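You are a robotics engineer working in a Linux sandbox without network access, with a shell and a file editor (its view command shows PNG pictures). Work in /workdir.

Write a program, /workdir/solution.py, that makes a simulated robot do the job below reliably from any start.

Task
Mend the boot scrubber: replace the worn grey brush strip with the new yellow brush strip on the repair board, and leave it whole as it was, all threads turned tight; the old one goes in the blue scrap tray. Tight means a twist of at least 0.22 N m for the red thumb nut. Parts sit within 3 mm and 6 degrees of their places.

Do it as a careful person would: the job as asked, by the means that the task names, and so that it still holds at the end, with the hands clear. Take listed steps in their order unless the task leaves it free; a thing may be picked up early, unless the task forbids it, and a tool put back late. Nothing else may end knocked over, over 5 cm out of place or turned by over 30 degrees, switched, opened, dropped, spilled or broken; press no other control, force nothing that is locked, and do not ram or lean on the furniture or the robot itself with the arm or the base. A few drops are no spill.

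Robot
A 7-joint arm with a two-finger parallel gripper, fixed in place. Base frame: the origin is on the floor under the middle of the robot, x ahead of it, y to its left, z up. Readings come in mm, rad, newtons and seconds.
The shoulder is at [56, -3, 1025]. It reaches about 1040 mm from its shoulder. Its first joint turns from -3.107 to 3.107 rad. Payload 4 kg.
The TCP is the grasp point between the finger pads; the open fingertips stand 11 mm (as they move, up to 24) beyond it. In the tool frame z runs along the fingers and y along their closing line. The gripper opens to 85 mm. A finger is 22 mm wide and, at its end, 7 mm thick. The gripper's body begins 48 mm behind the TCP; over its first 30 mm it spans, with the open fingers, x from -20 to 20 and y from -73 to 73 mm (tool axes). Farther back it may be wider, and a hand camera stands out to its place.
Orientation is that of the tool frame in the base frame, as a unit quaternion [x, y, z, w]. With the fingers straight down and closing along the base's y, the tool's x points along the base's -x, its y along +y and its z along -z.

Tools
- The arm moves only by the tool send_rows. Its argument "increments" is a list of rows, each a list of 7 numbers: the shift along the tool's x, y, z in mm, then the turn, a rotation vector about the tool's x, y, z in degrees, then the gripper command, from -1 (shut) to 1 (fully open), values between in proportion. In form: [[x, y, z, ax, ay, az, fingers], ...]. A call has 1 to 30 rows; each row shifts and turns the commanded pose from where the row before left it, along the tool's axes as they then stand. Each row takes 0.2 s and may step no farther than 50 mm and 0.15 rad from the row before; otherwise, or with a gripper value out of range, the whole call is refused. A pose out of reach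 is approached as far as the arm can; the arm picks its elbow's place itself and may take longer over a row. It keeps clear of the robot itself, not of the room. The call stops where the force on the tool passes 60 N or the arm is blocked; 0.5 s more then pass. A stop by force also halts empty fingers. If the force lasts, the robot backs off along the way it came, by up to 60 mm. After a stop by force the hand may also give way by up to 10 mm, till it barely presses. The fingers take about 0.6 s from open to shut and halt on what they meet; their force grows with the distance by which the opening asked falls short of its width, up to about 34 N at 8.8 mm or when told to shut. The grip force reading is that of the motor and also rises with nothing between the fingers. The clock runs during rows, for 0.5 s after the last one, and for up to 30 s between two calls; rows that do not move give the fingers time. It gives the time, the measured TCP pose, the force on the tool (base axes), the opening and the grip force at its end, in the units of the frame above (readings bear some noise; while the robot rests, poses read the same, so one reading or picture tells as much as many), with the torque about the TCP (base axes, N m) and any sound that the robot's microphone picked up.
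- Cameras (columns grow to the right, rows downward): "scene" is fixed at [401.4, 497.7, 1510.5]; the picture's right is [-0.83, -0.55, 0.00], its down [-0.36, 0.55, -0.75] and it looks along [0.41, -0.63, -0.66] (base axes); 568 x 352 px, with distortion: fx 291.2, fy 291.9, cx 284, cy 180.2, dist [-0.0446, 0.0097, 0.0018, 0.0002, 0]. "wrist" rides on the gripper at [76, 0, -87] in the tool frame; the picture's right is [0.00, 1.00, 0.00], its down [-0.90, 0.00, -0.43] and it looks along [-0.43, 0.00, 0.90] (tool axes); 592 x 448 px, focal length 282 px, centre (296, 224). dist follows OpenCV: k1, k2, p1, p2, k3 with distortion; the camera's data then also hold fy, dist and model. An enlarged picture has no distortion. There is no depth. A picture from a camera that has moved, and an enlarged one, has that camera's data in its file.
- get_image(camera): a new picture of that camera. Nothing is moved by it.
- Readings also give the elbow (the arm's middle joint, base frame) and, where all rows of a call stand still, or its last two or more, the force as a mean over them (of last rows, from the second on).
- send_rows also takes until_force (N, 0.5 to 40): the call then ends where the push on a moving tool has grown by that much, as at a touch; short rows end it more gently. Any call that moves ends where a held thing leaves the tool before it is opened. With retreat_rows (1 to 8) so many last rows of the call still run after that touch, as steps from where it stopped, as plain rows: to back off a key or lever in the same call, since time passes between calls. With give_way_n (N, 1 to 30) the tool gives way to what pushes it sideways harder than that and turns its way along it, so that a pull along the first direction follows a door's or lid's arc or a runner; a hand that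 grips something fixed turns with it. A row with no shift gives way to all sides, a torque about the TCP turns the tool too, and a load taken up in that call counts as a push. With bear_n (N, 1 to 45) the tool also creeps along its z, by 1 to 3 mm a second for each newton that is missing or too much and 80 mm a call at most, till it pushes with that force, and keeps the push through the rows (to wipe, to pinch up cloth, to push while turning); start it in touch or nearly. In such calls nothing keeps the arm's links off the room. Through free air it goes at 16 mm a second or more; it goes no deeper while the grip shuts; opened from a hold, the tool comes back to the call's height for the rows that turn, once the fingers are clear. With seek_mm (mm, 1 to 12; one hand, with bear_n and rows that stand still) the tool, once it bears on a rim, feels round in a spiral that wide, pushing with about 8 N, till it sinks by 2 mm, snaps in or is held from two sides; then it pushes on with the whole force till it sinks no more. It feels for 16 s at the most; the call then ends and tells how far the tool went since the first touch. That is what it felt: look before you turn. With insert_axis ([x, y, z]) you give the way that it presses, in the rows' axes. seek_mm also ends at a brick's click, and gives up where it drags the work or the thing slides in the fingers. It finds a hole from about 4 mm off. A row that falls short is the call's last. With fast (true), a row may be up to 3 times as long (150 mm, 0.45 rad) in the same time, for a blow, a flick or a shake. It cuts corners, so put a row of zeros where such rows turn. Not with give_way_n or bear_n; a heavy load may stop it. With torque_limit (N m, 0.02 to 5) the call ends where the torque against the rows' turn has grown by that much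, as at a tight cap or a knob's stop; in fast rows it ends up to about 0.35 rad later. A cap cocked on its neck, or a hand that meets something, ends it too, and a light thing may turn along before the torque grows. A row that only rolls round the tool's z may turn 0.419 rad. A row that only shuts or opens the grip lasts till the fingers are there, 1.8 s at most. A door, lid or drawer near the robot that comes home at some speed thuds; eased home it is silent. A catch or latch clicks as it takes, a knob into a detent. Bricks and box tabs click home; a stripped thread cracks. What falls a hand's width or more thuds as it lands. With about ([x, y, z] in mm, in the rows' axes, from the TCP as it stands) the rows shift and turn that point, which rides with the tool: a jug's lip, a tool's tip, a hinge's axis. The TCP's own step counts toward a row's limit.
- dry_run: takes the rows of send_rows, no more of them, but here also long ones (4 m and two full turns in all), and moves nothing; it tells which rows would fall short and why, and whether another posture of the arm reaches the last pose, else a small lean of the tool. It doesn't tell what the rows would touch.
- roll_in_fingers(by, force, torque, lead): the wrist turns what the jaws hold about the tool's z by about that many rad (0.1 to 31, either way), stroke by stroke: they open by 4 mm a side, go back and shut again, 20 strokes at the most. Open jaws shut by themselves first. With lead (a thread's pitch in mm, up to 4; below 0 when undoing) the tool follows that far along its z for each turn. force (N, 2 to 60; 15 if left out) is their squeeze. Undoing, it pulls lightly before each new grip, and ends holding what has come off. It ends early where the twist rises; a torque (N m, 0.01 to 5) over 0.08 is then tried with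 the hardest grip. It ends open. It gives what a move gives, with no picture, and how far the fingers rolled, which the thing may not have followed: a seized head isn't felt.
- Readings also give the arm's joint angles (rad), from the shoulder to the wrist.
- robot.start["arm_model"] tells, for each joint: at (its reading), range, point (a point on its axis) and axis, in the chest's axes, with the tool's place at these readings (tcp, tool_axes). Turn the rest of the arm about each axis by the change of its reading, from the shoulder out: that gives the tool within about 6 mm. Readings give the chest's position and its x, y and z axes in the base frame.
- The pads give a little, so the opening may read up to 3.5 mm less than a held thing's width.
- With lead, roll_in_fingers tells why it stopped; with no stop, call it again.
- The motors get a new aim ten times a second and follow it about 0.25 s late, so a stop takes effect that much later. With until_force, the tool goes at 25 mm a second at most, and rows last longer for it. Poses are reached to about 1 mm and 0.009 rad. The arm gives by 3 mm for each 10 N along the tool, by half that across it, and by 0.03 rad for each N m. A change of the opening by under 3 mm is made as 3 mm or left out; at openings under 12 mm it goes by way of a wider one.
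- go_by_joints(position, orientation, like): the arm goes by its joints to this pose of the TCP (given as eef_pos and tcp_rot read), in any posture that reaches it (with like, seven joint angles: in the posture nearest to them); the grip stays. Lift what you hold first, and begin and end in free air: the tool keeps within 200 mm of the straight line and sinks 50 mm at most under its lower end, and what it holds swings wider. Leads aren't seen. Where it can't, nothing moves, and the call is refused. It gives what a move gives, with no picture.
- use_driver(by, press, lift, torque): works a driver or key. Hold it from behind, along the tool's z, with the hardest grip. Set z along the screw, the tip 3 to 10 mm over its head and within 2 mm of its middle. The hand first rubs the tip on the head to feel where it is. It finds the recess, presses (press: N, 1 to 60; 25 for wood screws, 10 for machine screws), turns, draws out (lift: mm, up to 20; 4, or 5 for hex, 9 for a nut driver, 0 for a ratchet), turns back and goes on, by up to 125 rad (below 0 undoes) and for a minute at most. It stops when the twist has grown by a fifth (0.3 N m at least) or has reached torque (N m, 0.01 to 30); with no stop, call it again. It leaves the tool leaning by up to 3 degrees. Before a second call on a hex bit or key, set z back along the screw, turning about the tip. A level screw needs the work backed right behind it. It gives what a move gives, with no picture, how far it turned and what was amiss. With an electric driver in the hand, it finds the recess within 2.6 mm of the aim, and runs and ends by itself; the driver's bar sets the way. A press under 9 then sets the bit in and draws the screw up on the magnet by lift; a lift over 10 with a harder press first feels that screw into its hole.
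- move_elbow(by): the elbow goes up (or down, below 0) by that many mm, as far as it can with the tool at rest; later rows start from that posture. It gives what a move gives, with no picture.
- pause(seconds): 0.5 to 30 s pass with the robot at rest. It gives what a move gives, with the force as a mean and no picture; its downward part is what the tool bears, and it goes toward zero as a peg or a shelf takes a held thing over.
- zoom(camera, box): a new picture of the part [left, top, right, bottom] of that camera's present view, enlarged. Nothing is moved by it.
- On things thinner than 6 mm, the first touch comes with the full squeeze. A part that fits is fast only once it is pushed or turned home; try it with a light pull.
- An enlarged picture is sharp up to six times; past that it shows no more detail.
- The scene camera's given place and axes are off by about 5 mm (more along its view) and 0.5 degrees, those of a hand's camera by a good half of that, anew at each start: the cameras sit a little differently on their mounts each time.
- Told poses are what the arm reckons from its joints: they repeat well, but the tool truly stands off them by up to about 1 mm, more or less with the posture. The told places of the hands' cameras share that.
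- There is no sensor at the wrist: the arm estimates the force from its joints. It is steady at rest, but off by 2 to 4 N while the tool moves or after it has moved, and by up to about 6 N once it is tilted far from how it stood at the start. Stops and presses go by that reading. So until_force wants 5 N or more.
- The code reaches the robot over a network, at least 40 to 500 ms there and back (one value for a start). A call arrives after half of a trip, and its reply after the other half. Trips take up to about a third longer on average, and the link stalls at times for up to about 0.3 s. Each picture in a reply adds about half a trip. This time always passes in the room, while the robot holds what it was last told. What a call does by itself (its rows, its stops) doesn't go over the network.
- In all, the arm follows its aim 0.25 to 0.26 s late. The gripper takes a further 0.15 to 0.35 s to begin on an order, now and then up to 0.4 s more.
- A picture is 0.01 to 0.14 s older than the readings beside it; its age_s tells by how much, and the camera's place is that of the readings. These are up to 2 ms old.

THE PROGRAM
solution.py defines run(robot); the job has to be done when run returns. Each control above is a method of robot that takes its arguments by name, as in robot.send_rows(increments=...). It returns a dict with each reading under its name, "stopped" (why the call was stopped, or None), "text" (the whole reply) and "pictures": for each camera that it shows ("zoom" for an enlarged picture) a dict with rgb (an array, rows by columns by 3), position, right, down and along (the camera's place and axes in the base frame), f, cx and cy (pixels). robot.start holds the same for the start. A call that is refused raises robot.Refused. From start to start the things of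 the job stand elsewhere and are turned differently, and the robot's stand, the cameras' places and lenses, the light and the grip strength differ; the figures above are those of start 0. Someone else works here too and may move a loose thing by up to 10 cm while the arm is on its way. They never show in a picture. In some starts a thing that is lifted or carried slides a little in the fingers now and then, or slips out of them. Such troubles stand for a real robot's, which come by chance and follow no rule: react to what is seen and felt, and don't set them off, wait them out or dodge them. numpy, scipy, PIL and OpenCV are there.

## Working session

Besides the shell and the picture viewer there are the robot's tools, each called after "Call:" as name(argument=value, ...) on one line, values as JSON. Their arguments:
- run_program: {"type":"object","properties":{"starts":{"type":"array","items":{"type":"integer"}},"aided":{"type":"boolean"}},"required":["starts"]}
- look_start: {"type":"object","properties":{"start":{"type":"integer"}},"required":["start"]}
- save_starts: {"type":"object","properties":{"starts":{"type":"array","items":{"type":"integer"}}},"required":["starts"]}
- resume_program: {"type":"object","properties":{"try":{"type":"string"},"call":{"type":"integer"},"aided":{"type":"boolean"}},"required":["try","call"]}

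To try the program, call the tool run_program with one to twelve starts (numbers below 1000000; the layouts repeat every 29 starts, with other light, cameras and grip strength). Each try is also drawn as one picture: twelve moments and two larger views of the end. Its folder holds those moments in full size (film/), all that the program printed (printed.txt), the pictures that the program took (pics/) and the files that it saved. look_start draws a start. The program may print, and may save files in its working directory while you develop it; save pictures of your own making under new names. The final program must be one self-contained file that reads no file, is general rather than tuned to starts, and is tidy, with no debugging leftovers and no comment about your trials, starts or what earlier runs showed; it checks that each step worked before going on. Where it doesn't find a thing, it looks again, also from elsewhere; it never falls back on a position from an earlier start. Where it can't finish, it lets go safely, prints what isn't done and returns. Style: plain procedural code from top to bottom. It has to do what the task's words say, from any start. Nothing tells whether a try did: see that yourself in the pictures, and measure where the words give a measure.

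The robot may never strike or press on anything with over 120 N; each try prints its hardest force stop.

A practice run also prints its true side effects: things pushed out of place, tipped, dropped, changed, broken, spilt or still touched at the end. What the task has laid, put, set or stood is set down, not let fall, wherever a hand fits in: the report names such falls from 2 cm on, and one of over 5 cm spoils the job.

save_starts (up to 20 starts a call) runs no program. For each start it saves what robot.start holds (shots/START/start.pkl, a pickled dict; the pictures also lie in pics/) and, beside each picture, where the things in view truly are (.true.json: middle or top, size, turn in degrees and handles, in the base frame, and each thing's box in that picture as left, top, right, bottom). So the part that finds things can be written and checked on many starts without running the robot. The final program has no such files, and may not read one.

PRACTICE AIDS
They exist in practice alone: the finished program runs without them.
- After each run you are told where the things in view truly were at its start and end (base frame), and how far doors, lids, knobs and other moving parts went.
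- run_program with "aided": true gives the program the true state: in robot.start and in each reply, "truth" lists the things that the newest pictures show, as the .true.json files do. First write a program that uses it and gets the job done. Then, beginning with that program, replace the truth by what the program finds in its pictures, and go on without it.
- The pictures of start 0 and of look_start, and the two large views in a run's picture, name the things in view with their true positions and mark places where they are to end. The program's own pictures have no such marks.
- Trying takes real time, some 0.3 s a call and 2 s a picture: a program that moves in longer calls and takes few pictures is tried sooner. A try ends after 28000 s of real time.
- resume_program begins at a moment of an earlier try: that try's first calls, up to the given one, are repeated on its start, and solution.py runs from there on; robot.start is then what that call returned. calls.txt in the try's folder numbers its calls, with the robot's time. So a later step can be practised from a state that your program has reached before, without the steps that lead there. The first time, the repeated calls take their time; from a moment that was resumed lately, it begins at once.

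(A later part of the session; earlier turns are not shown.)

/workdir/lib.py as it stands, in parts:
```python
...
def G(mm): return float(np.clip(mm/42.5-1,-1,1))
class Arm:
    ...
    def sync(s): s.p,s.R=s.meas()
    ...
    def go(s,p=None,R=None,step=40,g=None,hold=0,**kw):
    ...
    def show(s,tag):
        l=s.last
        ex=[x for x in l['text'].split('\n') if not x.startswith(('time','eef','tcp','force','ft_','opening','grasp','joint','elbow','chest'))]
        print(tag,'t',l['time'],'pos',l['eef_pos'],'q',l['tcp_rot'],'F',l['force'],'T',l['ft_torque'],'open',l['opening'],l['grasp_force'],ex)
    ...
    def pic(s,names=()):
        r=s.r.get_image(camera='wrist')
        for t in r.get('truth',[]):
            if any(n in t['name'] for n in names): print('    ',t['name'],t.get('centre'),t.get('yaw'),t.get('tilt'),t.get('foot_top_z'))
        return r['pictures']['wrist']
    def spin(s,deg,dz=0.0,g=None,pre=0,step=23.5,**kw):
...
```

```bash
cd /workdir; cut -c1-190 runs/010_start0/printed.txt; tail -3 runs/010_start0/calls.txt
```

```text
go [ 600. -380.  930.] t 169.0 pos [600.5, -379.4, 930.1] q [0.995, -0.001, 0.105, 0.002] F [-1.5, -1.6, -1.7] T [0.15, -0.36, 0.07] open 45.6 0.0 []
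go [ 599.3 -380.   840. ] t 170.9 pos [599.2, -380.0, 839.0] q [0.995, 0.002, 0.105, 0.001] F [0.8, -1.7, 2.4] T [0.08, 0.22, -0.03] open 45.6 0.0 []
go [ 599.3 -380.   840. ] t 172.3 pos [599.1, -380.2, 839.0] q [0.995, 0.002, 0.105, 0.001] F [0.5, -2.0, 2.6] T [0.1, 0.37, -0.06] open 30.0 33.4 ['mean force: [0.7, -1.82, 2.39]']
go [ 599.3 -380.   952. ] t 173.5 pos [599.5, -378.9, 951.0] q [0.995, 0.002, 0.104, 0.001] F [1.7, -1.7, -2.8] T [0.19, 0.3, 0.07] open 30.0 33.5 []
go [ 653. -285.  952.] t 174.8 pos [652.6, -284.3, 951.6] q [0.995, 0.002, 0.105, 0.001] F [-0.8, -3.0, -3.2] T [0.36, -0.09, 0.17] open 30.0 33.5 []
go [ 653. -285.  939.] t 176.7 pos [652.7, -284.6, 946.2] q [0.995, 0.002, 0.105, 0.001] F [-0.4, -1.6, -0.3] T [0.18, -0.06, 0.17] open 30.0 34.2 ["stopped in row 7: the force on the tool c
go [ 653. -285.  952.] t 177.5 pos [652.5, -284.3, 951.4] q [0.995, 0.002, 0.105, 0.002] F [-1.0, -1.7, -2.6] T [0.19, -0.15, 0.07] open 30.0 34.0 []
go [ 652. -285.  952.] t 178.5 pos [651.4, -284.6, 951.4] q [0.995, 0.002, 0.105, 0.001] F [-1.6, -1.8, -2.8] T [0.23, -0.24, 0.08] open 30.0 34.0 []
go [ 652. -285.  939.] t 180.6 pos [651.8, -284.4, 946.1] q [0.995, 0.002, 0.105, 0.001] F [-1.7, -1.2, -0.3] T [0.1, -0.22, 0.02] open 30.0 33.7 ["stopped in row 8: the force on the tool ch
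go [ 652. -285.  952.] t 181.3 pos [652.1, -284.2, 952.3] q [0.995, 0.002, 0.105, 0.002] F [-1.9, -1.0, -3.5] T [0.05, -0.33, -0.03] open 30.0 33.9 []
go [ 651.5 -285.   952. ] t 182.3 pos [651.0, -284.1, 952.2] q [0.995, 0.002, 0.105, 0.001] F [-1.2, -1.5, -3.1] T [0.1, -0.23, -0.02] open 30.0 34.1 []
go [ 651.5 -285.   939. ] t 184.7 pos [651.2, -285.1, 939.1] q [0.995, 0.002, 0.105, 0.001] F [-1.1, -1.7, -1.2] T [0.07, 0.01, 0.02] open 30.0 33.6 []
go [ 651.5 -285.   952. ] t 185.4 pos [651.2, -284.5, 952.4] q [0.995, 0.002, 0.105, 0.001] F [-0.2, -1.2, -3.5] T [0.03, -0.06, 0.04] open 30.0 33.9 []
go [ 650. -283.  952.] t 186.4 pos [649.8, -282.3, 952.5] q [0.995, 0.002, 0.105, 0.002] F [0.5, -1.6, -2.9] T [0.12, 0.06, 0.08] open 30.0 33.6 []
go [ 650. -283.  939.] t 188.4 pos [649.7, -282.5, 946.3] q [0.995, 0.002, 0.105, 0.002] F [-0.6, -0.2, -0.8] T [-0.17, -0.04, 0.1] open 30.0 33.7 ["stopped in row 7: the force on the tool c
go [ 650. -283.  952.] t 189.2 pos [649.8, -282.8, 951.7] q [0.995, 0.002, 0.105, 0.002] F [-1.5, -0.4, -4.3] T [-0.08, -0.24, 0.06] open 30.0 33.9 []
go [ 650.  -283.5  952. ] t 190.2 pos [649.8, -282.9, 951.3] q [0.995, 0.002, 0.105, 0.001] F [-1.5, -0.4, -4.2] T [-0.09, -0.23, 0.05] open 30.0 33.9 []
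go [ 650.  -283.5  939. ] t 192.5 pos [649.4, -283.6, 939.1] q [0.994, 0.002, 0.106, 0.002] F [1.6, -2.5, -2.5] T [-0.12, -0.16, 0.04] open 30.0 33.8 []
go [ 650.  -283.5  952. ] t 193.3 pos [648.9, -282.5, 951.5] q [0.995, 0.003, 0.104, 0.001] F [0.6, -1.2, -5.3] T [0.08, 0.06, 0.0] open 30.0 34.0 []
go [ 648.5 -285.   952. ] t 194.2 pos [648.1, -283.7, 951.8] q [0.995, 0.002, 0.105, 0.0] F [1.1, -0.4, -5.2] T [-0.04, 0.19, 0.01] open 30.0 34.3 []
go [ 648.5 -285.   939. ] t 196.3 pos [647.9, -284.7, 946.2] q [0.995, 0.002, 0.105, 0.0] F [0.8, -1.0, -3.4] T [0.02, 0.15, 0.05] open 30.0 33.3 ["stopped in row 7: the force on the tool ch
go [ 648.5 -285.   952. ] t 197.1 pos [647.6, -284.6, 952.0] q [0.995, 0.002, 0.105, 0.0] F [1.3, -1.3, -5.3] T [0.03, 0.19, -0.02] open 30.0 33.2 []
go [ 650.  -286.5  952. ] t 198.0 pos [649.2, -286.3, 951.9] q [0.995, 0.002, 0.105, 0.0] F [0.9, -1.4, -4.0] T [0.06, 0.19, 0.03] open 30.0 33.9 []
go [ 650.  -286.5  939. ] t 200.4 pos [649.8, -285.9, 938.3] q [0.995, 0.002, 0.105, 0.0] F [0.6, -1.7, -1.8] T [0.2, 0.2, 0.08] open 30.0 33.5 []
go [ 650.  -286.5  952. ] t 201.2 pos [649.9, -285.8, 951.6] q [0.995, 0.002, 0.105, 0.0] F [0.6, -1.8, -2.7] T [0.2, 0.21, -0.01] open 30.0 33.7 []
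go [ 650. -285.  952.] t 202.2 pos [649.0, -285.0, 952.3] q [0.995, 0.002, 0.105, 0.001] F [0.2, -2.1, -2.7] T [0.26, 0.13, 0.03] open 30.0 33.6 []
go [ 650. -285.  939.] t 204.5 pos [648.9, -285.0, 938.9] q [0.995, 0.002, 0.105, 0.0] F [-0.1, -2.1, -2.3] T [0.29, 0.16, 0.06] open 30.0 33.2 []
go [ 650. -285.  952.] t 205.3 pos [649.3, -285.0, 952.3] q [0.995, 0.002, 0.105, 0.0] F [0.9, -2.4, -4.5] T [0.36, 0.15, 0.07] open 30.0 33.6 []
go [ 650. -285.  855.] t 210.0 pos [649.6, -284.5, 864.9] q [0.994, 0.003, 0.105, 0.001] F [-1.6, -1.2, -2.2] T [0.16, -0.34, 0.13] open 30.0 34.0 ["stopped in row 20: the force on the tool 
     black side brush [650.0, -106.0, 821.0] -90.0 0 [785.0, 857.0]
     black side brush [650.0, -274.0, 821.0] 90.0 0 [785.0, 857.0]
     boot scrubber frame [650.0, -190.0, 813.0] -90.0 0 [759.0, 866.0]
go [ 650.  -285.   864.9] t 211.3 pos [649.7, -284.5, 865.2] q [0.994, 0.003, 0.105, 0.001] F [-1.5, -1.5, 0.2] T [0.16, -0.3, 0.13] open 45.6 0.0 ['mean force: [-1.52, -1.42, -0.54]']
go [ 650. -285.  930.] t 212.2 pos [649.6, -284.0, 930.2] q [0.995, 0.003, 0.105, 0.001] F [0.9, -2.9, -1.5] T [0.34, 0.08, 0.18] open 45.6 0.0 []
go [ 500. -330.  930.] t 214.6 pos [498.8, -329.2, 929.7] q [0.867, -0.498, 0.002, -0.001] F [1.0, -1.5, -2.0] T [0.25, 0.11, -0.06] open 45.6 0.0 []
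go [ 500.  -330.   785.5] t 216.8 pos [497.7, -332.6, 787.3] q [0.867, -0.498, 0.004, -0.007] F [-5.1, -4.4, 3.9] T [0.56, -0.5, 0.05] open 46.1 1.0 []
go [ 500.  -330.   785.5] t 218.3 pos [497.7, -331.8, 787.7] q [0.866, -0.501, 0.006, -0.008] F [-5.0, -4.0, 5.3] T [0.52, -0.52, 0.16] open 34.1 34.0 ['mean force: [-4.76, -4.05, 4.91]']
go [ 500. -330.  930.] t 219.8 pos [499.5, -329.2, 929.5] q [0.866, -0.501, -0.001, 0.0] F [1.4, -1.9, -1.7] T [0.35, 0.19, 0.03] open 34.1 34.7 []
go [ 650. -285.  930.] t 222.2 pos [649.5, -284.8, 929.3] q [1.0, -0.001, -0.002, 0.001] F [0.1, -0.2, -1.5] T [-0.03, -0.01, 0.0] open 34.1 33.4 []
spin -120.0 t 224.9 pos [649.4, -283.9, 929.4] q [0.499, 0.866, 0.0, 0.0] F [1.3, -2.4, 1.7] T [0.36, 0.22, 0.0] open 34.1 33.1 []
      j7 2.122
go [ 653. -285.  897.] t 225.9 pos [652.1, -284.5, 896.2] q [0.5, 0.866, 0.001, 0.0] F [1.5, -1.5, 1.7] T [0.27, 0.32, -0.05] open 34.1 33.4 []
go [ 653. -285.  884.] t 227.6 pos [652.3, -284.8, 894.8] q [0.5, 0.866, 0.0, 0.0] F [1.5, -1.7, 2.1] T [0.27, 0.35, -0.03] open 34.1 33.7 ["stopped in row 6: the force on the tool changed b
go [ 653. -285.  897.] t 228.4 pos [652.3, -284.4, 896.8] q [0.5, 0.866, 0.0, 0.0] F [2.2, -1.6, 0.6] T [0.2, 0.37, -0.06] open 34.1 33.6 []
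go [ 652. -285.  897.] t 229.3 pos [651.1, -284.4, 896.8] q [0.5, 0.866, 0.001, 0.0] F [2.2, -1.5, 0.5] T [0.24, 0.31, -0.01] open 34.1 33.8 []
go [ 652. -285.  884.] t 231.3 pos [650.9, -284.4, 894.8] q [0.5, 0.866, 0.0, 0.0] F [1.3, -2.1, 0.4] T [0.32, 0.22, 0.02] open 34.1 33.7 ["stopped in row 7: the force on the tool changed by
go [ 652. -285.  897.] t 232.0 pos [651.0, -284.2, 896.8] q [0.5, 0.866, 0.001, 0.0] F [1.6, -1.6, -1.1] T [0.27, 0.23, 0.02] open 34.1 33.8 []
go [ 651.5 -285.   897. ] t 233.0 pos [650.9, -284.3, 896.7] q [0.5, 0.866, 0.0, 0.0] F [1.6, -1.6, -1.1] T [0.26, 0.26, 0.0] open 34.1 33.6 []
go [ 651.5 -285.   884. ] t 234.6 pos [650.8, -284.3, 894.9] q [0.5, 0.866, 0.0, 0.0] F [1.2, -1.8, 0.7] T [0.27, 0.21, 0.0] open 34.1 33.9 ["stopped in row 5: the force on the tool changed 
go [ 651.5 -285.   897. ] t 235.4 pos [650.9, -284.2, 896.7] q [0.5, 0.866, 0.001, 0.0] F [1.7, -1.6, -0.7] T [0.27, 0.22, -0.01] open 34.1 33.9 []
go [ 650. -283.  897.] t 236.3 pos [649.9, -282.6, 896.6] q [0.5, 0.866, 0.0, 0.0] F [1.9, -3.0, -0.7] T [0.44, 0.22, 0.04] open 34.1 33.5 []
go [ 650. -283.  884.] t 238.1 pos [649.6, -282.3, 894.9] q [0.5, 0.866, 0.0, 0.0] F [1.5, -3.4, 0.6] T [0.43, 0.24, 0.06] open 34.1 33.5 ["stopped in row 6: the force on the tool changed by
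go [ 650. -283.  897.] t 238.9 pos [650.0, -282.4, 896.7] q [0.5, 0.866, 0.0, 0.0] F [2.0, -2.9, -1.9] T [0.36, 0.25, 0.06] open 34.1 33.8 []
go [ 650.  -283.5  897. ] t 239.8 pos [649.1, -283.0, 896.7] q [0.5, 0.866, 0.0, 0.0] F [2.0, -2.9, -1.6] T [0.38, 0.22, 0.07] open 34.1 33.8 []
go [ 650.  -283.5  884. ] t 242.0 pos [649.3, -284.1, 891.3] q [0.501, 0.865, -0.001, 0.0] F [1.7, -3.4, -0.6] T [0.37, 0.25, 0.13] open 34.1 33.8 ["stopped in row 8: the force on the tool c
go [ 650.  -283.5  897. ] t 242.8 pos [649.8, -282.4, 896.8] q [0.5, 0.866, 0.0, 0.001] F [1.5, -3.0, -1.2] T [0.52, 0.15, 0.07] open 34.1 34.0 []
go [ 648.5 -285.   897. ] t 243.7 pos [647.6, -284.4, 896.3] q [0.5, 0.866, 0.0, 0.0] F [2.2, -2.0, -1.7] T [0.37, 0.2, 0.11] open 34.1 33.5 []
go [ 648.5 -285.   884. ] t 245.9 pos [649.2, -284.1, 891.1] q [0.5, 0.866, -0.001, 0.001] F [2.9, -1.4, 0.2] T [0.31, 0.05, 0.09] open 34.1 34.0 ["stopped in row 8: the force on the tool ch
go [ 648.5 -285.   897. ] t 246.7 pos [648.1, -284.9, 896.2] q [0.5, 0.866, -0.001, 0.001] F [-0.5, -1.6, -0.2] T [0.22, -0.06, 0.07] open 34.1 33.9 []
go [ 650.  -286.5  897. ] t 247.6 pos [649.3, -286.0, 896.4] q [0.5, 0.866, 0.0, 0.0] F [1.2, -1.2, -0.1] T [0.22, 0.14, -0.01] open 34.1 34.3 []
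go [ 650.  -286.5  884. ] t 249.4 pos [649.1, -285.8, 894.6] q [0.5, 0.866, 0.0, 0.0] F [0.3, -1.3, 0.6] T [0.24, 0.04, -0.01] open 34.1 33.7 ["stopped in row 6: the force on the tool change
go [ 650.  -286.5  897. ] t 250.1 pos [649.4, -285.5, 896.5] q [0.5, 0.866, 0.0, 0.0] F [-0.1, -1.5, -0.7] T [0.29, -0.08, -0.04] open 34.1 33.8 []
go [ 650. -285.  897.] t 251.1 pos [649.6, -284.3, 896.4] q [0.5, 0.866, 0.0, 0.0] F [-0.3, -2.8, -1.0] T [0.45, -0.14, -0.03] open 34.1 33.6 []
go [ 650. -285.  884.] t 253.2 pos [649.3, -284.0, 891.1] q [0.5, 0.866, 0.0, 0.0] F [-0.3, -2.6, 0.3] T [0.37, -0.16, -0.03] open 34.1 34.2 ["stopped in row 8: the force on the tool changed
     red thumb nut [650.0, -95.0, 865.0] -90.0 0 [857.0, 874.0]
     red thumb nut [650.0, -285.0, 871.0] 152.0 0 [863.0, 880.0]
     boot scrubber frame [650.0, -190.0, 813.0] -90.0 0 [759.0, 866.0]
144 251.1 s send_rows
145 253.2 s send_rows
146 253.3 s get_image
```

```bash
cd /workdir; cat > solution.py <<'E'
import sys; sys.path.insert(0,'/workdir')
from lib import *
def run(robot):
    a=Arm(robot)
    a.go(a.p-[0,0,0.7])
    for i in range(9):
        j=np.degrees(a.last['joint angles'][6])
        r=a.spin(160+j,(160+j)/360,torque_limit=0.12)
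        a.pic(['nut'])
        if r['stopped']: break
        if i==0:
            p=a.p.copy(); r=a.go(p+[0,0,4],step=2,until_force=6); a.go(p)
        a.go(g=G(46))
        j=np.degrees(a.last['joint angles'][6])
        a.spin(-(160-j),fast=True,step=24)
        a.go(g=-1)
    for i in range(8):
        a.spin(1.5)
        a.last=robot.pause(seconds=0.5); a.show('   pause')
        if a.last['ft_torque'][2]>0.4: break
    a.pic(['nut','frame'])
E
```

```text
(no output)
```

Call:
resume_program(try="runs/010_start0", call=145, aided=true)

```text
start 0: the program ran to its end; ended at 301 s after 32 calls; force stops 0; side effects: bs nut1 is still touched; picture: runs/011_start0/film.png
truly, at the start (base frame, mm): yellow brush strip middle [569.0, -190.0, 786.0], turned -90.0 degrees; yellow brush strip middle [625.0, -15.0, 778.0], turned 0.0 degrees; yellow brush strip middle [677.0, -190.0, 786.0], turned -90.0 degrees; yellow brush strip middle [731.0, -190.0, 786.0], turned -90.0 degrees; black side brush middle [650.0, -105.0, 821.0], turned -90.0 degrees; black side brush middle [650.0, -275.0, 821.0], turned 90.0 degrees; red thumb nut middle [650.0, -95.0, 865.0], turned -90.0 degrees; red thumb nut middle [650.0, -285.0, 865.0], turned -90.0 degrees; worn grey brush strip middle [623.0, -190.0, 785.0], turned -90.0 degrees; scrap tray top [625.0, 88.0, 763.0], turned -90.0 degrees
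truly, at the end (base frame, mm): yellow brush strip middle [569.0, -190.0, 786.0], turned -90.0 degrees; yellow brush strip middle [625.0, -15.0, 778.0], turned 0.0 degrees; yellow brush strip middle [677.0, -190.0, 786.0], turned -90.0 degrees; yellow brush strip middle [731.0, -190.0, 786.0], turned -90.0 degrees; black side brush middle [650.0, -106.0, 821.0], turned -90.0 degrees; black side brush middle [651.0, -274.0, 821.0], turned 89.0 degrees; red thumb nut middle [650.0, -95.0, 865.0], turned -90.0 degrees; red thumb nut middle [650.0, -285.0, 870.0], turned -128.0 degrees; worn grey brush strip middle [623.0, -190.0, 785.0], turned -90.0 degrees; scrap tray top [625.0, 88.0, 763.0], turned -90.0 degrees; boot scrubber frame middle [650.0, -190.0, 813.0], turned -90.0 degrees; repair board middle [625.0, -190.0, 754.0], turned -90.0 degrees; boot scrubber leaflet middle [941.0, -159.0, 883.0], turned -89.0 degrees; black-bristled shoe brush middle [731.0, -630.0, 768.0], turned -108.0 degrees; blue scrap tray middle [625.0, 88.0, 774.0], turned -90.0 degrees; beige rag middle [592.0, -669.0, 767.0], its own corners [[603.0, -675.0, 753.0], [675.0, -716.0, 753.0], [525.0, -771.0, 757.0], [520.0, -629.0, 753.0]], 38% lying open
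 0.39, 0.001, 0.0] F [0.3, -2.5, -1.3] T [0.31, 0.02, 0.07] open 33.1 33.6 ['mean force: [0.36, -2.49, -1.15]']
spin 1.5 t 288.7 pos [650.2, -284.7, 887.9] q [0.926, 0.377, 0.001, 0.0] F [0.8, -2.1, -0.2] T [0.36, 0.08, 0.08] open 33.1 33.5 []
      j7 1.185
   pause t 289.7 pos [650.2, -284.7, 887.9] q [0.926, 0.377, 0.001, 0.0] F [0.7, -2.1, -0.1] T [0.34, 0.05, 0.08] open 33.1 33.9 ['mean force: [0.61, -2.04, -0.07]']
spin 1.5 t 290.5 pos [650.2, -284.7, 887.9] q [0.931, 0.366, 0.001, 0.0] F [0.7, -2.0, -0.1] T [0.29, 0.12, 0.04] open 33.1 34.1 []
      j7 1.162
   pause t 291.6 pos [650.2, -284.7, 887.9] q [0.931, 0.366, 0.001, 0.0] F [0.4, -1.9, 0.2] T [0.31, 0.12, 0.06] open 33.1 33.4 ['mean force: [0.58, -1.97, -0.01]']
spin 1.5 t 292.3 pos [650.2, -284.8, 887.9] q [0.935, 0.354, 0.002, 0.0] F [-0.3, -2.0, 0.5] T [0.26, 0.05, 0.03] open 33.1 34.0 []
      j7 1.14
   pause t 293.4 pos [650.2, -284.8, 887.9] q [0.935, 0.354, 0.002, 0.0] F [-0.3, -2.1, 0.5] T [0.26, 0.05, 0.05] open 33.1 33.4 ['mean force: [-0.36, -2.03, 0.6]']
spin 1.5 t 294.1 pos [650.2, -284.8, 887.9] q [0.941, 0.34, 0.002, 0.0] F [-0.7, -3.0, 1.2] T [0.4, -0.03, 0.05] open 33.1 33.3 []
      j7 1.112
   pause t 295.2 pos [650.2, -284.8, 887.9] q [0.941, 0.34, 0.002, 0.0] F [-0.8, -2.8, 1.4] T [0.4, -0.07, 0.06] open 33.1 34.6 ['mean force: [-0.73, -2.89, 1.21]']
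spin 1.5 t 296.2 pos [650.2, -284.8, 887.9] q [0.945, 0.327, 0.002, 0.0] F [-0.8, -2.2, 1.2] T [0.25, -0.15, 0.09] open 33.1 34.1 []
      j7 1.087
   pause t 297.2 pos [650.2, -284.8, 887.9] q [0.945, 0.328, 0.002, 0.0] F [-0.8, -2.1, 1.2] T [0.26, -0.1, 0.1] open 32.9 34.4 ['mean force: [-0.78, -2.13, 1.16]']
spin 1.5 t 298.0 pos [650.2, -284.8, 887.9] q [0.949, 0.316, 0.002, 0.0] F [-0.8, -2.5, 1.0] T [0.29, -0.16, 0.06] open 32.9 33.7 []
      j7 1.065
   pause t 299.0 pos [650.2, -284.8, 887.9] q [0.949, 0.316, 0.002, 0.0] F [-0.8, -2.4, 1.1] T [0.3, -0.16, 0.05] open 32.9 33.9 ['mean force: [-0.81, -2.43, 1.0]']
spin 1.5 t 299.8 pos [650.2, -284.8, 887.9] q [0.953, 0.304, 0.002, 0.0] F [-0.6, -1.7, 1.2] T [0.26, -0.11, 0.05] open 32.9 33.6 []
      j7 1.042
   pause t 300.9 pos [650.2, -284.8, 887.9] q [0.953, 0.304, 0.002, 0.0] F [-0.7, -1.7, 1.3] T [0.24, -0.1, 0.05] open 32.9 33.8 ['mean force: [-0.63, -1.73, 1.23]']
     red thumb nut [650.0, -95.0, 865.0] -90.0 0 [857.0, 874.0]
     red thumb nut [650.0, -285.0, 870.0] -128.0 0 [861.0, 878.0]
     boot scrubber frame [650.0, -190.0, 813.0] -90.0 0 [759.0, 866.0]
```

```bash
cd /workdir; cut -c1-250 runs/011_start0/printed.txt | grep -v -- '-95.0, 865'; tail -3 runs/011_start0/calls.txt
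```

```text
go [ 649.2 -284.1  890.4] t 254.0 pos [649.2, -284.1, 891.1] q [0.5, 0.866, 0.0, 0.0] F [-0.5, -2.6, 2.0] T [0.4, -0.15, -0.04] open 34.1 33.6 []
spin 279.2 t 261.1 pos [648.5, -285.6, 890.4] q [-0.181, 0.983, -0.002, -0.001] F [1.9, -4.0, 1.9] T [0.09, 0.18, -0.02] open 34.1 34.5 []
      j7 -1.988
     red thumb nut [650.0, -285.0, 871.0] -127.0 0 [862.0, 879.0]
go [ 649.2 -284.1  893.6] t 262.2 pos [648.6, -285.5, 890.4] q [-0.181, 0.983, -0.003, -0.001] F [2.9, -4.5, -3.5] T [0.0, 0.09, -0.07] open 34.1 34.3 []
go [ 649.2 -284.1  889.6] t 262.9 pos [648.6, -285.5, 890.4] q [-0.181, 0.983, -0.003, -0.001] F [2.1, -4.3, 1.7] T [0.08, 0.2, -0.05] open 34.1 33.7 []
go [ 649.2 -284.1  889.6] t 264.1 pos [648.9, -283.9, 889.3] q [-0.181, 0.984, -0.002, -0.002] F [2.1, -1.8, -1.5] T [0.33, 0.21, -0.14] open 46.1 0.1 ['mean force: [2.26, -3.05, 0.03]']
spin -274.1 t 269.1 pos [649.7, -284.8, 889.1] q [0.535, 0.845, 0.0, 0.001] F [2.0, -2.9, 0.1] T [0.39, 0.28, -0.04] open 46.1 0.1 []
      j7 2.143
go [ 649.2 -284.1  889.6] t 270.3 pos [649.5, -284.3, 889.1] q [0.534, 0.845, -0.001, 0.001] F [2.2, -2.3, -0.3] T [0.32, 0.19, 0.05] open 34.1 34.0 ['mean force: [1.88, -2.44, -0.32]']
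spin 282.7 t 276.0 pos [649.1, -285.4, 888.6] q [-0.105, 0.994, -0.001, 0.002] F [-1.1, -2.6, 0.2] T [0.07, 0.14, -0.01] open 34.1 33.7 []
      j7 -2.082
     red thumb nut [650.0, -285.0, 870.0] -51.0 0 [861.0, 878.0]
go [ 649.2 -284.1  888.8] t 277.0 pos [649.6, -284.1, 887.7] q [-0.11, 0.994, -0.001, 0.002] F [1.1, 1.1, -0.4] T [-0.1, 0.16, -0.05] open 45.6 0.1 ['mean force: [0.51, -0.66, -0.17]']
spin -278.9 t 281.9 pos [649.1, -284.8, 887.8] q [0.563, 0.827, 0.0, 0.001] F [1.2, -2.4, -1.0] T [0.37, 0.22, -0.09] open 45.6 0.0 []
      j7 2.068
go [ 649.2 -284.1  888.8] t 283.2 pos [649.7, -284.6, 888.1] q [0.563, 0.826, 0.0, 0.001] F [2.3, -2.3, -0.8] T [0.39, 0.19, -0.1] open 33.1 34.1 ['mean force: [1.86, -2.34, -1.06]']
spin 64.1 t 286.0 pos [650.2, -284.7, 887.9] q [0.917, 0.398, 0.001, 0.0] F [1.0, -2.2, -1.0] T [0.28, 0.06, 0.04] open 33.1 34.0 ['stopped in row 4: the torque grew by the amount asked; the commanded pose is now the measured one']
      j7 1.227
     red thumb nut [650.0, -285.0, 870.0] -115.0 0 [861.0, 878.0]
spin 1.5 t 286.9 pos [650.2, -284.7, 887.9] q [0.921, 0.39, 0.001, 0.0] F [0.5, -2.5, -1.0] T [0.33, 0.02, 0.07] open 33.1 34.5 []
      j7 1.211
   pause t 287.9 pos [650.2, -284.7, 887.9] q [0.921, 0.39, 0.001, 0.0] F [0.3, -2.5, -1.3] T [0.31, 0.02, 0.07] open 33.1 33.6 ['mean force: [0.36, -2.49, -1.15]']
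spin 1.5 t 288.7 pos [650.2, -284.7, 887.9] q [0.926, 0.377, 0.001, 0.0] F [0.8, -2.1, -0.2] T [0.36, 0.08, 0.08] open 33.1 33.5 []
      j7 1.185
   pause t 289.7 pos [650.2, -284.7, 887.9] q [0.926, 0.377, 0.001, 0.0] F [0.7, -2.1, -0.1] T [0.34, 0.05, 0.08] open 33.1 33.9 ['mean force: [0.61, -2.04, -0.07]']
spin 1.5 t 290.5 pos [650.2, -284.7, 887.9] q [0.931, 0.366, 0.001, 0.0] F [0.7, -2.0, -0.1] T [0.29, 0.12, 0.04] open 33.1 34.1 []
      j7 1.162
   pause t 291.6 pos [650.2, -284.7, 887.9] q [0.931, 0.366, 0.001, 0.0] F [0.4, -1.9, 0.2] T [0.31, 0.12, 0.06] open 33.1 33.4 ['mean force: [0.58, -1.97, -0.01]']
spin 1.5 t 292.3 pos [650.2, -284.8, 887.9] q [0.935, 0.354, 0.002, 0.0] F [-0.3, -2.0, 0.5] T [0.26, 0.05, 0.03] open 33.1 34.0 []
      j7 1.14
   pause t 293.4 pos [650.2, -284.8, 887.9] q [0.935, 0.354, 0.002, 0.0] F [-0.3, -2.1, 0.5] T [0.26, 0.05, 0.05] open 33.1 33.4 ['mean force: [-0.36, -2.03, 0.6]']
spin 1.5 t 294.1 pos [650.2, -284.8, 887.9] q [0.941, 0.34, 0.002, 0.0] F [-0.7, -3.0, 1.2] T [0.4, -0.03, 0.05] open 33.1 33.3 []
      j7 1.112
   pause t 295.2 pos [650.2, -284.8, 887.9] q [0.941, 0.34, 0.002, 0.0] F [-0.8, -2.8, 1.4] T [0.4, -0.07, 0.06] open 33.1 34.6 ['mean force: [-0.73, -2.89, 1.21]']
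spin 1.5 t 296.2 pos [650.2, -284.8, 887.9] q [0.945, 0.327, 0.002, 0.0] F [-0.8, -2.2, 1.2] T [0.25, -0.15, 0.09] open 33.1 34.1 []
      j7 1.087
   pause t 297.2 pos [650.2, -284.8, 887.9] q [0.945, 0.328, 0.002, 0.0] F [-0.8, -2.1, 1.2] T [0.26, -0.1, 0.1] open 32.9 34.4 ['mean force: [-0.78, -2.13, 1.16]']
spin 1.5 t 298.0 pos [650.2, -284.8, 887.9] q [0.949, 0.316, 0.002, 0.0] F [-0.8, -2.5, 1.0] T [0.29, -0.16, 0.06] open 32.9 33.7 []
      j7 1.065
   pause t 299.0 pos [650.2, -284.8, 887.9] q [0.949, 0.316, 0.002, 0.0] F [-0.8, -2.4, 1.1] T [0.3, -0.16, 0.05] open 32.9 33.9 ['mean force: [-0.81, -2.43, 1.0]']
spin 1.5 t 299.8 pos [650.2, -284.8, 887.9] q [0.953, 0.304, 0.002, 0.0] F [-0.6, -1.7, 1.2] T [0.26, -0.11, 0.05] open 32.9 33.6 []
      j7 1.042
   pause t 300.9 pos [650.2, -284.8, 887.9] q [0.953, 0.304, 0.002, 0.0] F [-0.7, -1.7, 1.3] T [0.24, -0.1, 0.05] open 32.9 33.8 ['mean force: [-0.63, -1.73, 1.23]']
     red thumb nut [650.0, -285.0, 870.0] -128.0 0 [861.0, 878.0]
     boot scrubber frame [650.0, -190.0, 813.0] -90.0 0 [759.0, 866.0]
175 299.8 s send_rows
176 300.9 s pause
177 300.9 s get_image
```

```bash
cd /workdir; cat > solution.py <<'E'
import sys; sys.path.insert(0,'/workdir')
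from lib import *
def run(robot):
    a=Arm(robot)
    a.p[:2]=[650,-285]
    for i in range(9):
        j=np.degrees(a.last['joint angles'][6])
        r=a.spin(175+j,(175+j)/360,torque_limit=0.25)
        a.pic(['nut'])
        if r['stopped']: break
        a.go(g=G(46))
        j=np.degrees(a.last['joint angles'][6])
        a.spin(-(175-j))
        a.go(g=-1)
    a.sync()
    for i in range(14):
        a.spin(3)
        if a.last['ft_torque'][2]>0.5: break
    a.last=robot.pause(seconds=2); a.show('   pause')
    a.pic(['nut','frame'])
    a.go(g=G(46))
    a.pic(['nut','frame'])
E
```

```text
(no output)
```

Call:
resume_program(try="runs/011_start0", call=176, aided=true)

```text
start 0: the program ran to its end; ended at 375 s after 40 calls; force stops 0; side effects: none; picture: runs/012_start0/film.png
truly, at the start (base frame, mm): yellow brush strip middle [569.0, -190.0, 786.0], turned -90.0 degrees; yellow brush strip middle [625.0, -15.0, 778.0], turned 0.0 degrees; yellow brush strip middle [677.0, -190.0, 786.0], turned -90.0 degrees; yellow brush strip middle [731.0, -190.0, 786.0], turned -90.0 degrees; black side brush middle [650.0, -105.0, 821.0], turned -90.0 degrees; black side brush middle [650.0, -275.0, 821.0], turned 90.0 degrees; red thumb nut middle [650.0, -95.0, 865.0], turned -90.0 degrees; red thumb nut middle [650.0, -285.0, 865.0], turned -90.0 degrees; worn grey brush strip middle [623.0, -190.0, 785.0], turned -90.0 degrees; scrap tray top [625.0, 88.0, 763.0], turned -90.0 degrees
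truly, at the end (base frame, mm): yellow brush strip middle [569.0, -190.0, 786.0], turned -90.0 degrees; yellow brush strip middle [625.0, -15.0, 778.0], turned 0.0 degrees; yellow brush strip middle [677.0, -190.0, 786.0], turned -90.0 degrees; yellow brush strip middle [731.0, -190.0, 786.0], turned -90.0 degrees; black side brush middle [650.0, -106.0, 821.0], turned -90.0 degrees; black side brush middle [651.0, -274.0, 821.0], turned 89.0 degrees; red thumb nut middle [650.0, -95.0, 865.0], turned -90.0 degrees; red thumb nut middle [650.0, -285.0, 866.0], turned -39.0 degrees; worn grey brush strip middle [623.0, -190.0, 785.0], turned -90.0 degrees; scrap tray top [625.0, 88.0, 763.0], turned -90.0 degrees; boot scrubber frame middle [650.0, -190.0, 813.0], turned -90.0 degrees; repair board middle [625.0, -190.0, 754.0], turned -90.0 degrees; boot scrubber leaflet middle [941.0, -159.0, 883.0], turned -89.0 degrees; black-bristled shoe brush middle [731.0, -630.0, 768.0], turned -108.0 degrees; blue scrap tray middle [625.0, 88.0, 774.0], turned -90.0 degrees; beige rag middle [592.0, -669.0, 767.0], its own corners [[603.0, -675.0, 753.0], [675.0, -716.0, 753.0], [525.0, -771.0, 757.0], [520.0, -629.0, 753.0]], 38% lying open
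.956, -0.292, 0.001, 0.001] F [1.3, -1.1, 0.6] T [0.09, 0.24, -0.02] open 34.1 33.6 []
      j7 -0.052
spin 3.0 t 362.6 pos [649.8, -285.2, 882.3] q [0.948, -0.317, 0.001, 0.001] F [1.2, -1.6, -0.2] T [0.2, 0.14, -0.03] open 34.1 33.9 []
      j7 -0.101
spin 3.0 t 363.4 pos [649.8, -285.2, 882.3] q [0.939, -0.344, 0.001, 0.001] F [2.1, -2.1, 0.2] T [0.31, 0.27, -0.04] open 34.1 33.6 []
      j7 -0.152
spin 3.0 t 364.2 pos [649.8, -285.2, 882.3] q [0.931, -0.366, 0.001, 0.001] F [2.0, -2.5, -0.4] T [0.32, 0.31, -0.09] open 34.1 33.7 []
      j7 -0.195
spin 3.0 t 364.9 pos [649.8, -285.2, 882.3] q [0.921, -0.389, 0.001, 0.001] F [2.2, -1.4, -0.6] T [0.15, 0.3, 0.02] open 34.1 33.5 []
      j7 -0.243
spin 3.0 t 365.7 pos [649.8, -285.2, 882.3] q [0.91, -0.415, 0.0, 0.001] F [2.1, -1.4, -0.3] T [0.23, 0.27, -0.05] open 34.1 34.3 []
      j7 -0.295
spin 3.0 t 366.5 pos [649.8, -285.2, 882.3] q [0.9, -0.437, 0.0, 0.001] F [1.7, -2.7, 0.2] T [0.4, 0.18, -0.05] open 34.1 34.1 []
      j7 -0.34
spin 3.0 t 367.2 pos [649.8, -285.2, 882.3] q [0.887, -0.462, 0.0, 0.001] F [1.1, -2.7, -1.1] T [0.36, 0.13, -0.06] open 34.1 34.1 []
      j7 -0.391
spin 3.0 t 368.0 pos [649.8, -285.2, 882.3] q [0.874, -0.486, 0.0, 0.001] F [0.9, -1.5, -1.0] T [0.22, 0.15, -0.09] open 34.1 33.2 []
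      j7 -0.442
spin 3.0 t 368.8 pos [649.8, -285.2, 882.3] q [0.861, -0.508, 0.0, 0.001] F [0.9, -1.3, -1.3] T [0.16, 0.17, -0.1] open 34.1 34.0 []
      j7 -0.49
spin 3.0 t 369.5 pos [649.8, -285.2, 882.3] q [0.848, -0.529, 0.0, 0.001] F [0.2, -0.7, -1.0] T [0.08, 0.06, -0.12] open 34.1 34.0 []
      j7 -0.536
spin 3.0 t 370.3 pos [649.8, -285.2, 882.3] q [0.834, -0.551, 0.0, 0.001] F [0.2, -0.9, -1.2] T [0.11, 0.09, -0.09] open 34.1 34.3 []
      j7 -0.585
   pause t 372.8 pos [649.8, -285.2, 882.3] q [0.834, -0.551, 0.0, 0.001] F [0.3, -1.0, -1.3] T [0.15, 0.09, -0.13] open 34.1 34.1 ['mean force: [0.24, -0.98, -1.3]']
     red thumb nut [650.0, -95.0, 865.0] -90.0 0 [857.0, 874.0]
     red thumb nut [650.0, -285.0, 866.0] -39.0 0 [857.0, 874.0]
     boot scrubber frame [650.0, -190.0, 813.0] -90.0 0 [759.0, 866.0]
go [ 649.8 -285.2  882.4] t 374.5 pos [649.8, -285.2, 882.3] q [0.834, -0.551, 0.0, 0.001] F [0.2, -1.0, -1.3] T [0.13, 0.09, -0.12] open 46.3 0.0 ['mean force: [0.25, -1.01, -1.32]']
     red thumb nut [650.0, -95.0, 865.0] -90.0 0 [857.0, 874.0]
     red thumb nut [650.0, -285.0, 866.0] -39.0 0 [857.0, 874.0]
     boot scrubber frame [650.0, -190.0, 813.0] -90.0 0 [759.0, 866.0]
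```

```bash
cd /workdir; cut -c1-250 runs/012_start0/printed.txt | grep -v -- '-95.0, 865' | grep -v '^go'; tail -24 runs/012_start0/calls.txt
```

```text
spin 234.7 t 305.3 pos [649.7, -284.9, 887.1] q [0.173, 0.985, 0.0, -0.001] F [-2.8, -4.2, -1.3] T [0.39, 0.05, -0.04] open 32.9 33.7 []
      j7 -2.649
     red thumb nut [650.0, -285.0, 869.0] -3.0 0 [860.0, 877.0]
spin -326.5 t 312.3 pos [650.2, -284.4, 886.5] q [0.444, 0.896, 0.002, 0.002] F [0.5, -1.6, -1.1] T [0.18, 0.16, 0.03] open 46.1 0.0 []
      j7 2.299
spin 306.4 t 319.4 pos [649.5, -285.1, 886.1] q [-0.002, 1.0, -0.001, 0.002] F [-2.1, -2.5, -1.8] T [0.26, 0.18, -0.03] open 33.1 33.8 []
      j7 -2.332
     red thumb nut [650.0, -285.0, 868.0] 50.0 0 [860.0, 877.0]
spin -308.2 t 326.1 pos [650.2, -285.5, 885.1] q [0.431, 0.903, 0.002, 0.001] F [0.3, -1.8, -1.2] T [0.36, -0.02, 0.02] open 46.1 0.2 []
      j7 2.356
spin 310.0 t 332.7 pos [650.4, -285.1, 885.1] q [0.011, 1.0, 0.0, 0.002] F [0.0, -2.1, 2.4] T [0.24, 0.07, -0.08] open 33.1 34.3 []
      j7 -2.314
     red thumb nut [650.0, -285.0, 867.0] 101.0 0 [859.0, 876.0]
spin -307.3 t 339.3 pos [650.2, -284.8, 883.6] q [0.452, 0.892, 0.003, 0.0] F [1.2, -1.3, 1.1] T [0.2, 0.29, 0.02] open 46.1 0.1 []
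      j7 2.272
spin 305.3 t 346.7 pos [649.7, -285.2, 883.3] q [-0.006, 1.0, 0.0, 0.003] F [0.6, -1.6, 1.5] T [0.25, -0.01, -0.14] open 33.6 33.1 []
      j7 -2.302
     red thumb nut [650.0, -285.0, 866.0] 155.0 0 [858.0, 875.0]
spin -306.8 t 353.3 pos [650.0, -285.2, 883.3] q [0.437, 0.9, 0.002, 0.002] F [1.5, -1.4, 0.5] T [0.25, 0.19, -0.12] open 46.3 0.0 []
      j7 2.337
spin 153.0 t 359.5 pos [649.8, -285.2, 882.4] q [0.976, -0.218, 0.002, 0.001] F [1.2, -2.7, -0.3] T [0.29, 0.19, 0.06] open 34.1 33.9 ['stopped in row 8: the torque grew by the amount asked; the commanded pose is now the measured one']
      j7 0.089
     red thumb nut [650.0, -285.0, 866.0] 3.0 0 [857.0, 874.0]
spin 3.0 t 360.4 pos [649.8, -285.2, 882.4] q [0.97, -0.244, 0.001, 0.001] F [1.7, -1.6, 0.0] T [0.24, 0.26, -0.04] open 34.1 33.5 []
      j7 0.042
spin 3.0 t 361.1 pos [649.8, -285.2, 882.4] q [0.964, -0.267, 0.001, 0.001] F [1.9, -2.1, 0.9] T [0.21, 0.3, 0.01] open 34.1 33.5 []
      j7 -0.003
spin 3.0 t 361.9 pos [649.8, -285.2, 882.3] q [0.956, -0.292, 0.001, 0.001] F [1.3, -1.1, 0.6] T [0.09, 0.24, -0.02] open 34.1 33.6 []
      j7 -0.052
spin 3.0 t 362.6 pos [649.8, -285.2, 882.3] q [0.948, -0.317, 0.001, 0.001] F [1.2, -1.6, -0.2] T [0.2, 0.14, -0.03] open 34.1 33.9 []
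      j7 -0.101
spin 3.0 t 363.4 pos [649.8, -285.2, 882.3] q [0.939, -0.344, 0.001, 0.001] F [2.1, -2.1, 0.2] T [0.31, 0.27, -0.04] open 34.1 33.6 []
      j7 -0.152
spin 3.0 t 364.2 pos [649.8, -285.2, 882.3] q [0.931, -0.366, 0.001, 0.001] F [2.0, -2.5, -0.4] T [0.32, 0.31, -0.09] open 34.1 33.7 []
      j7 -0.195
spin 3.0 t 364.9 pos [649.8, -285.2, 882.3] q [0.921, -0.389, 0.001, 0.001] F [2.2, -1.4, -0.6] T [0.15, 0.3, 0.02] open 34.1 33.5 []
      j7 -0.243
spin 3.0 t 365.7 pos [649.8, -285.2, 882.3] q [0.91, -0.415, 0.0, 0.001] F [2.1, -1.4, -0.3] T [0.23, 0.27, -0.05] open 34.1 34.3 []
      j7 -0.295
spin 3.0 t 366.5 pos [649.8, -285.2, 882.3] q [0.9, -0.437, 0.0, 0.001] F [1.7, -2.7, 0.2] T [0.4, 0.18, -0.05] open 34.1 34.1 []
      j7 -0.34
spin 3.0 t 367.2 pos [649.8, -285.2, 882.3] q [0.887, -0.462, 0.0, 0.001] F [1.1, -2.7, -1.1] T [0.36, 0.13, -0.06] open 34.1 34.1 []
      j7 -0.391
spin 3.0 t 368.0 pos [649.8, -285.2, 882.3] q [0.874, -0.486, 0.0, 0.001] F [0.9, -1.5, -1.0] T [0.22, 0.15, -0.09] open 34.1 33.2 []
      j7 -0.442
spin 3.0 t 368.8 pos [649.8, -285.2, 882.3] q [0.861, -0.508, 0.0, 0.001] F [0.9, -1.3, -1.3] T [0.16, 0.17, -0.1] open 34.1 34.0 []
      j7 -0.49
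spin 3.0 t 369.5 pos [649.8, -285.2, 882.3] q [0.848, -0.529, 0.0, 0.001] F [0.2, -0.7, -1.0] T [0.08, 0.06, -0.12] open 34.1 34.0 []
      j7 -0.536
spin 3.0 t 370.3 pos [649.8, -285.2, 882.3] q [0.834, -0.551, 0.0, 0.001] F [0.2, -0.9, -1.2] T [0.11, 0.09, -0.09] open 34.1 34.3 []
      j7 -0.585
   pause t 372.8 pos [649.8, -285.2, 882.3] q [0.834, -0.551, 0.0, 0.001] F [0.3, -1.0, -1.3] T [0.15, 0.09, -0.13] open 34.1 34.1 ['mean force: [0.24, -0.98, -1.3]']
     red thumb nut [650.0, -285.0, 866.0] -39.0 0 [857.0, 874.0]
     boot scrubber frame [650.0, -190.0, 813.0] -90.0 0 [759.0, 866.0]
     red thumb nut [650.0, -285.0, 866.0] -39.0 0 [857.0, 874.0]
     boot scrubber frame [650.0, -190.0, 813.0] -90.0 0 [759.0, 866.0]
193 346.7 s get_image
194 347.9 s send_rows
195 353.3 s send_rows
196 355.0 s send_rows
197 359.5 s send_rows
198 359.6 s get_image
199 360.4 s send_rows
200 361.1 s send_rows
201 361.9 s send_rows
202 362.6 s send_rows
203 363.4 s send_rows
204 364.2 s send_rows
205 364.9 s send_rows
206 365.7 s send_rows
207 366.5 s send_rows
208 367.2 s send_rows
209 368.0 s send_rows
210 368.8 s send_rows
211 369.5 s send_rows
212 370.3 s send_rows
213 372.8 s pause
214 372.9 s get_image
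215 374.5 s send_rows
216 374.6 s get_image
```

```bash
cd /workdir; cat > solution.py <<'E'
import sys; sys.path.insert(0,'/workdir')
from lib import *
def run(robot):
    a=Arm(robot)
    a.go(g=G(46))
    a.spin(-170)
    a.go(g=-1)
    for i in range(60):
        a.spin(5)
        if i%6==5: a.pic(['nut'])
        if a.last['ft_torque'][2]>0.45: break
    a.last=robot.pause(seconds=2); a.show('   pause')
    a.pic(['nut','frame'])
    a.go(g=G(46))
    a.pic(['nut','frame'])
E
```

```text
(no output)
```

Call:
resume_program(try="runs/012_start0", call=215, aided=true)

```text
start 0: the program ran to its end; ended at 424 s after 64 calls; force stops 0; side effects: none; picture: runs/013_start0/film.png
truly, at the start (base frame, mm): yellow brush strip middle [569.0, -190.0, 786.0], turned -90.0 degrees; yellow brush strip middle [625.0, -15.0, 778.0], turned 0.0 degrees; yellow brush strip middle [677.0, -190.0, 786.0], turned -90.0 degrees; yellow brush strip middle [731.0, -190.0, 786.0], turned -90.0 degrees; black side brush middle [650.0, -105.0, 821.0], turned -90.0 degrees; black side brush middle [650.0, -275.0, 821.0], turned 90.0 degrees; red thumb nut middle [650.0, -95.0, 865.0], turned -90.0 degrees; red thumb nut middle [650.0, -285.0, 865.0], turned -90.0 degrees; worn grey brush strip middle [623.0, -190.0, 785.0], turned -90.0 degrees; scrap tray top [625.0, 88.0, 763.0], turned -90.0 degrees
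truly, at the end (base frame, mm): yellow brush strip middle [569.0, -190.0, 786.0], turned -90.0 degrees; yellow brush strip middle [625.0, -15.0, 778.0], turned 0.0 degrees; yellow brush strip middle [677.0, -190.0, 786.0], turned -90.0 degrees; yellow brush strip middle [731.0, -190.0, 786.0], turned -90.0 degrees; black side brush middle [650.0, -106.0, 821.0], turned -90.0 degrees; black side brush middle [651.0, -274.0, 821.0], turned 89.0 degrees; red thumb nut middle [650.0, -95.0, 865.0], turned -90.0 degrees; red thumb nut middle [650.0, -285.0, 865.0], turned 84.0 degrees; worn grey brush strip middle [623.0, -190.0, 785.0], turned -90.0 degrees; scrap tray top [625.0, 88.0, 763.0], turned -90.0 degrees; boot scrubber frame middle [650.0, -190.0, 813.0], turned -90.0 degrees; repair board middle [625.0, -190.0, 754.0], turned -90.0 degrees; boot scrubber leaflet middle [941.0, -159.0, 883.0], turned -89.0 degrees; blue scrap tray middle [625.0, 88.0, 774.0], turned -90.0 degrees; beige rag middle [592.0, -669.0, 767.0], its own corners [[603.0, -675.0, 753.0], [675.0, -716.0, 753.0], [525.0, -771.0, 757.0], [520.0, -629.0, 753.0]], 38% lying open
411.5 pos [649.8, -285.3, 881.7] q [-0.664, 0.748, -0.001, -0.002] F [-0.2, -3.3, 1.1] T [0.58, 0.06, 0.08] open 33.6 33.7 []
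      j7 -1.393
spin 5.0 t 412.3 pos [649.8, -285.7, 881.8] q [-0.631, 0.776, 0.0, -0.002] F [-1.2, -4.7, 1.1] T [0.61, 0.01, 0.09] open 33.1 33.6 []
      j7 -1.47
spin 5.0 t 413.2 pos [649.8, -285.7, 881.8] q [-0.598, 0.802, 0.0, -0.002] F [-2.6, -4.0, -0.2] T [0.49, 0.21, 0.2] open 33.1 34.1 []
      j7 -1.548
     red thumb nut [650.0, -95.0, 865.0] -90.0 0 [857.0, 874.0]
     red thumb nut [650.0, -285.0, 865.0] 115.0 0 [857.0, 874.0]
spin 5.0 t 414.0 pos [649.8, -285.6, 881.8] q [-0.561, 0.828, 0.0, -0.002] F [-3.9, -3.9, -1.9] T [0.36, 0.08, 0.12] open 33.1 34.4 []
      j7 -1.628
spin 5.0 t 414.9 pos [649.7, -285.5, 881.8] q [-0.523, 0.852, 0.0, -0.002] F [-2.8, -3.2, -2.0] T [0.38, 0.22, 0.04] open 32.9 33.8 []
      j7 -1.712
spin 5.0 t 415.6 pos [649.8, -285.4, 881.9] q [-0.49, 0.872, -0.001, -0.003] F [-2.4, -3.0, -0.8] T [0.2, 0.14, 0.15] open 32.9 33.9 []
      j7 -1.782
spin 5.0 t 416.5 pos [649.8, -285.3, 881.9] q [-0.45, 0.893, 0.0, -0.001] F [0.7, -1.5, -0.1] T [0.18, 0.28, 0.29] open 32.9 33.7 []
      j7 -1.864
spin 5.0 t 417.3 pos [649.7, -285.2, 881.9] q [-0.412, 0.911, 0.0, -0.001] F [0.5, -1.1, -0.5] T [0.03, -0.04, 0.27] open 32.9 33.1 []
      j7 -1.941
spin 5.0 t 418.0 pos [649.8, -285.2, 881.9] q [-0.373, 0.928, 0.0, -0.001] F [1.6, -1.6, -1.2] T [0.01, 0.08, 0.3] open 32.9 34.0 []
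      j7 -2.019
     red thumb nut [650.0, -95.0, 865.0] -90.0 0 [857.0, 874.0]
     red thumb nut [650.0, -285.0, 865.0] 89.0 0 [857.0, 874.0]
spin 5.0 t 418.9 pos [649.9, -285.2, 882.0] q [-0.331, 0.943, -0.001, 0.0] F [1.0, -2.1, -2.2] T [0.15, 0.26, 0.54] open 32.9 33.9 []
      j7 -2.101
   pause t 421.4 pos [649.9, -285.2, 882.2] q [-0.325, 0.946, -0.001, 0.0] F [2.0, -2.0, -1.7] T [0.1, 0.13, 0.04] open 32.9 33.6 ['mean force: [1.94, -2.18, -1.87]']
     red thumb nut [650.0, -95.0, 865.0] -90.0 0 [857.0, 874.0]
     red thumb nut [650.0, -285.0, 865.0] 84.0 0 [857.0, 874.0]
     boot scrubber frame [650.0, -190.0, 813.0] -90.0 0 [759.0, 866.0]
go [ 649.8 -285.2  882.2] t 423.4 pos [649.9, -285.2, 882.1] q [-0.325, 0.946, -0.001, 0.0] F [2.2, -2.9, -0.7] T [0.41, 0.33, -0.04] open 45.6 0.0 ['mean force: [2.1, -3.11, -1.74]']
     red thumb nut [650.0, -95.0, 865.0] -90.0 0 [857.0, 874.0]
     red thumb nut [650.0, -285.0, 865.0] 84.0 0 [857.0, 874.0]
     boot scrubber frame [650.0, -190.0, 813.0] -90.0 0 [759.0, 866.0]
```

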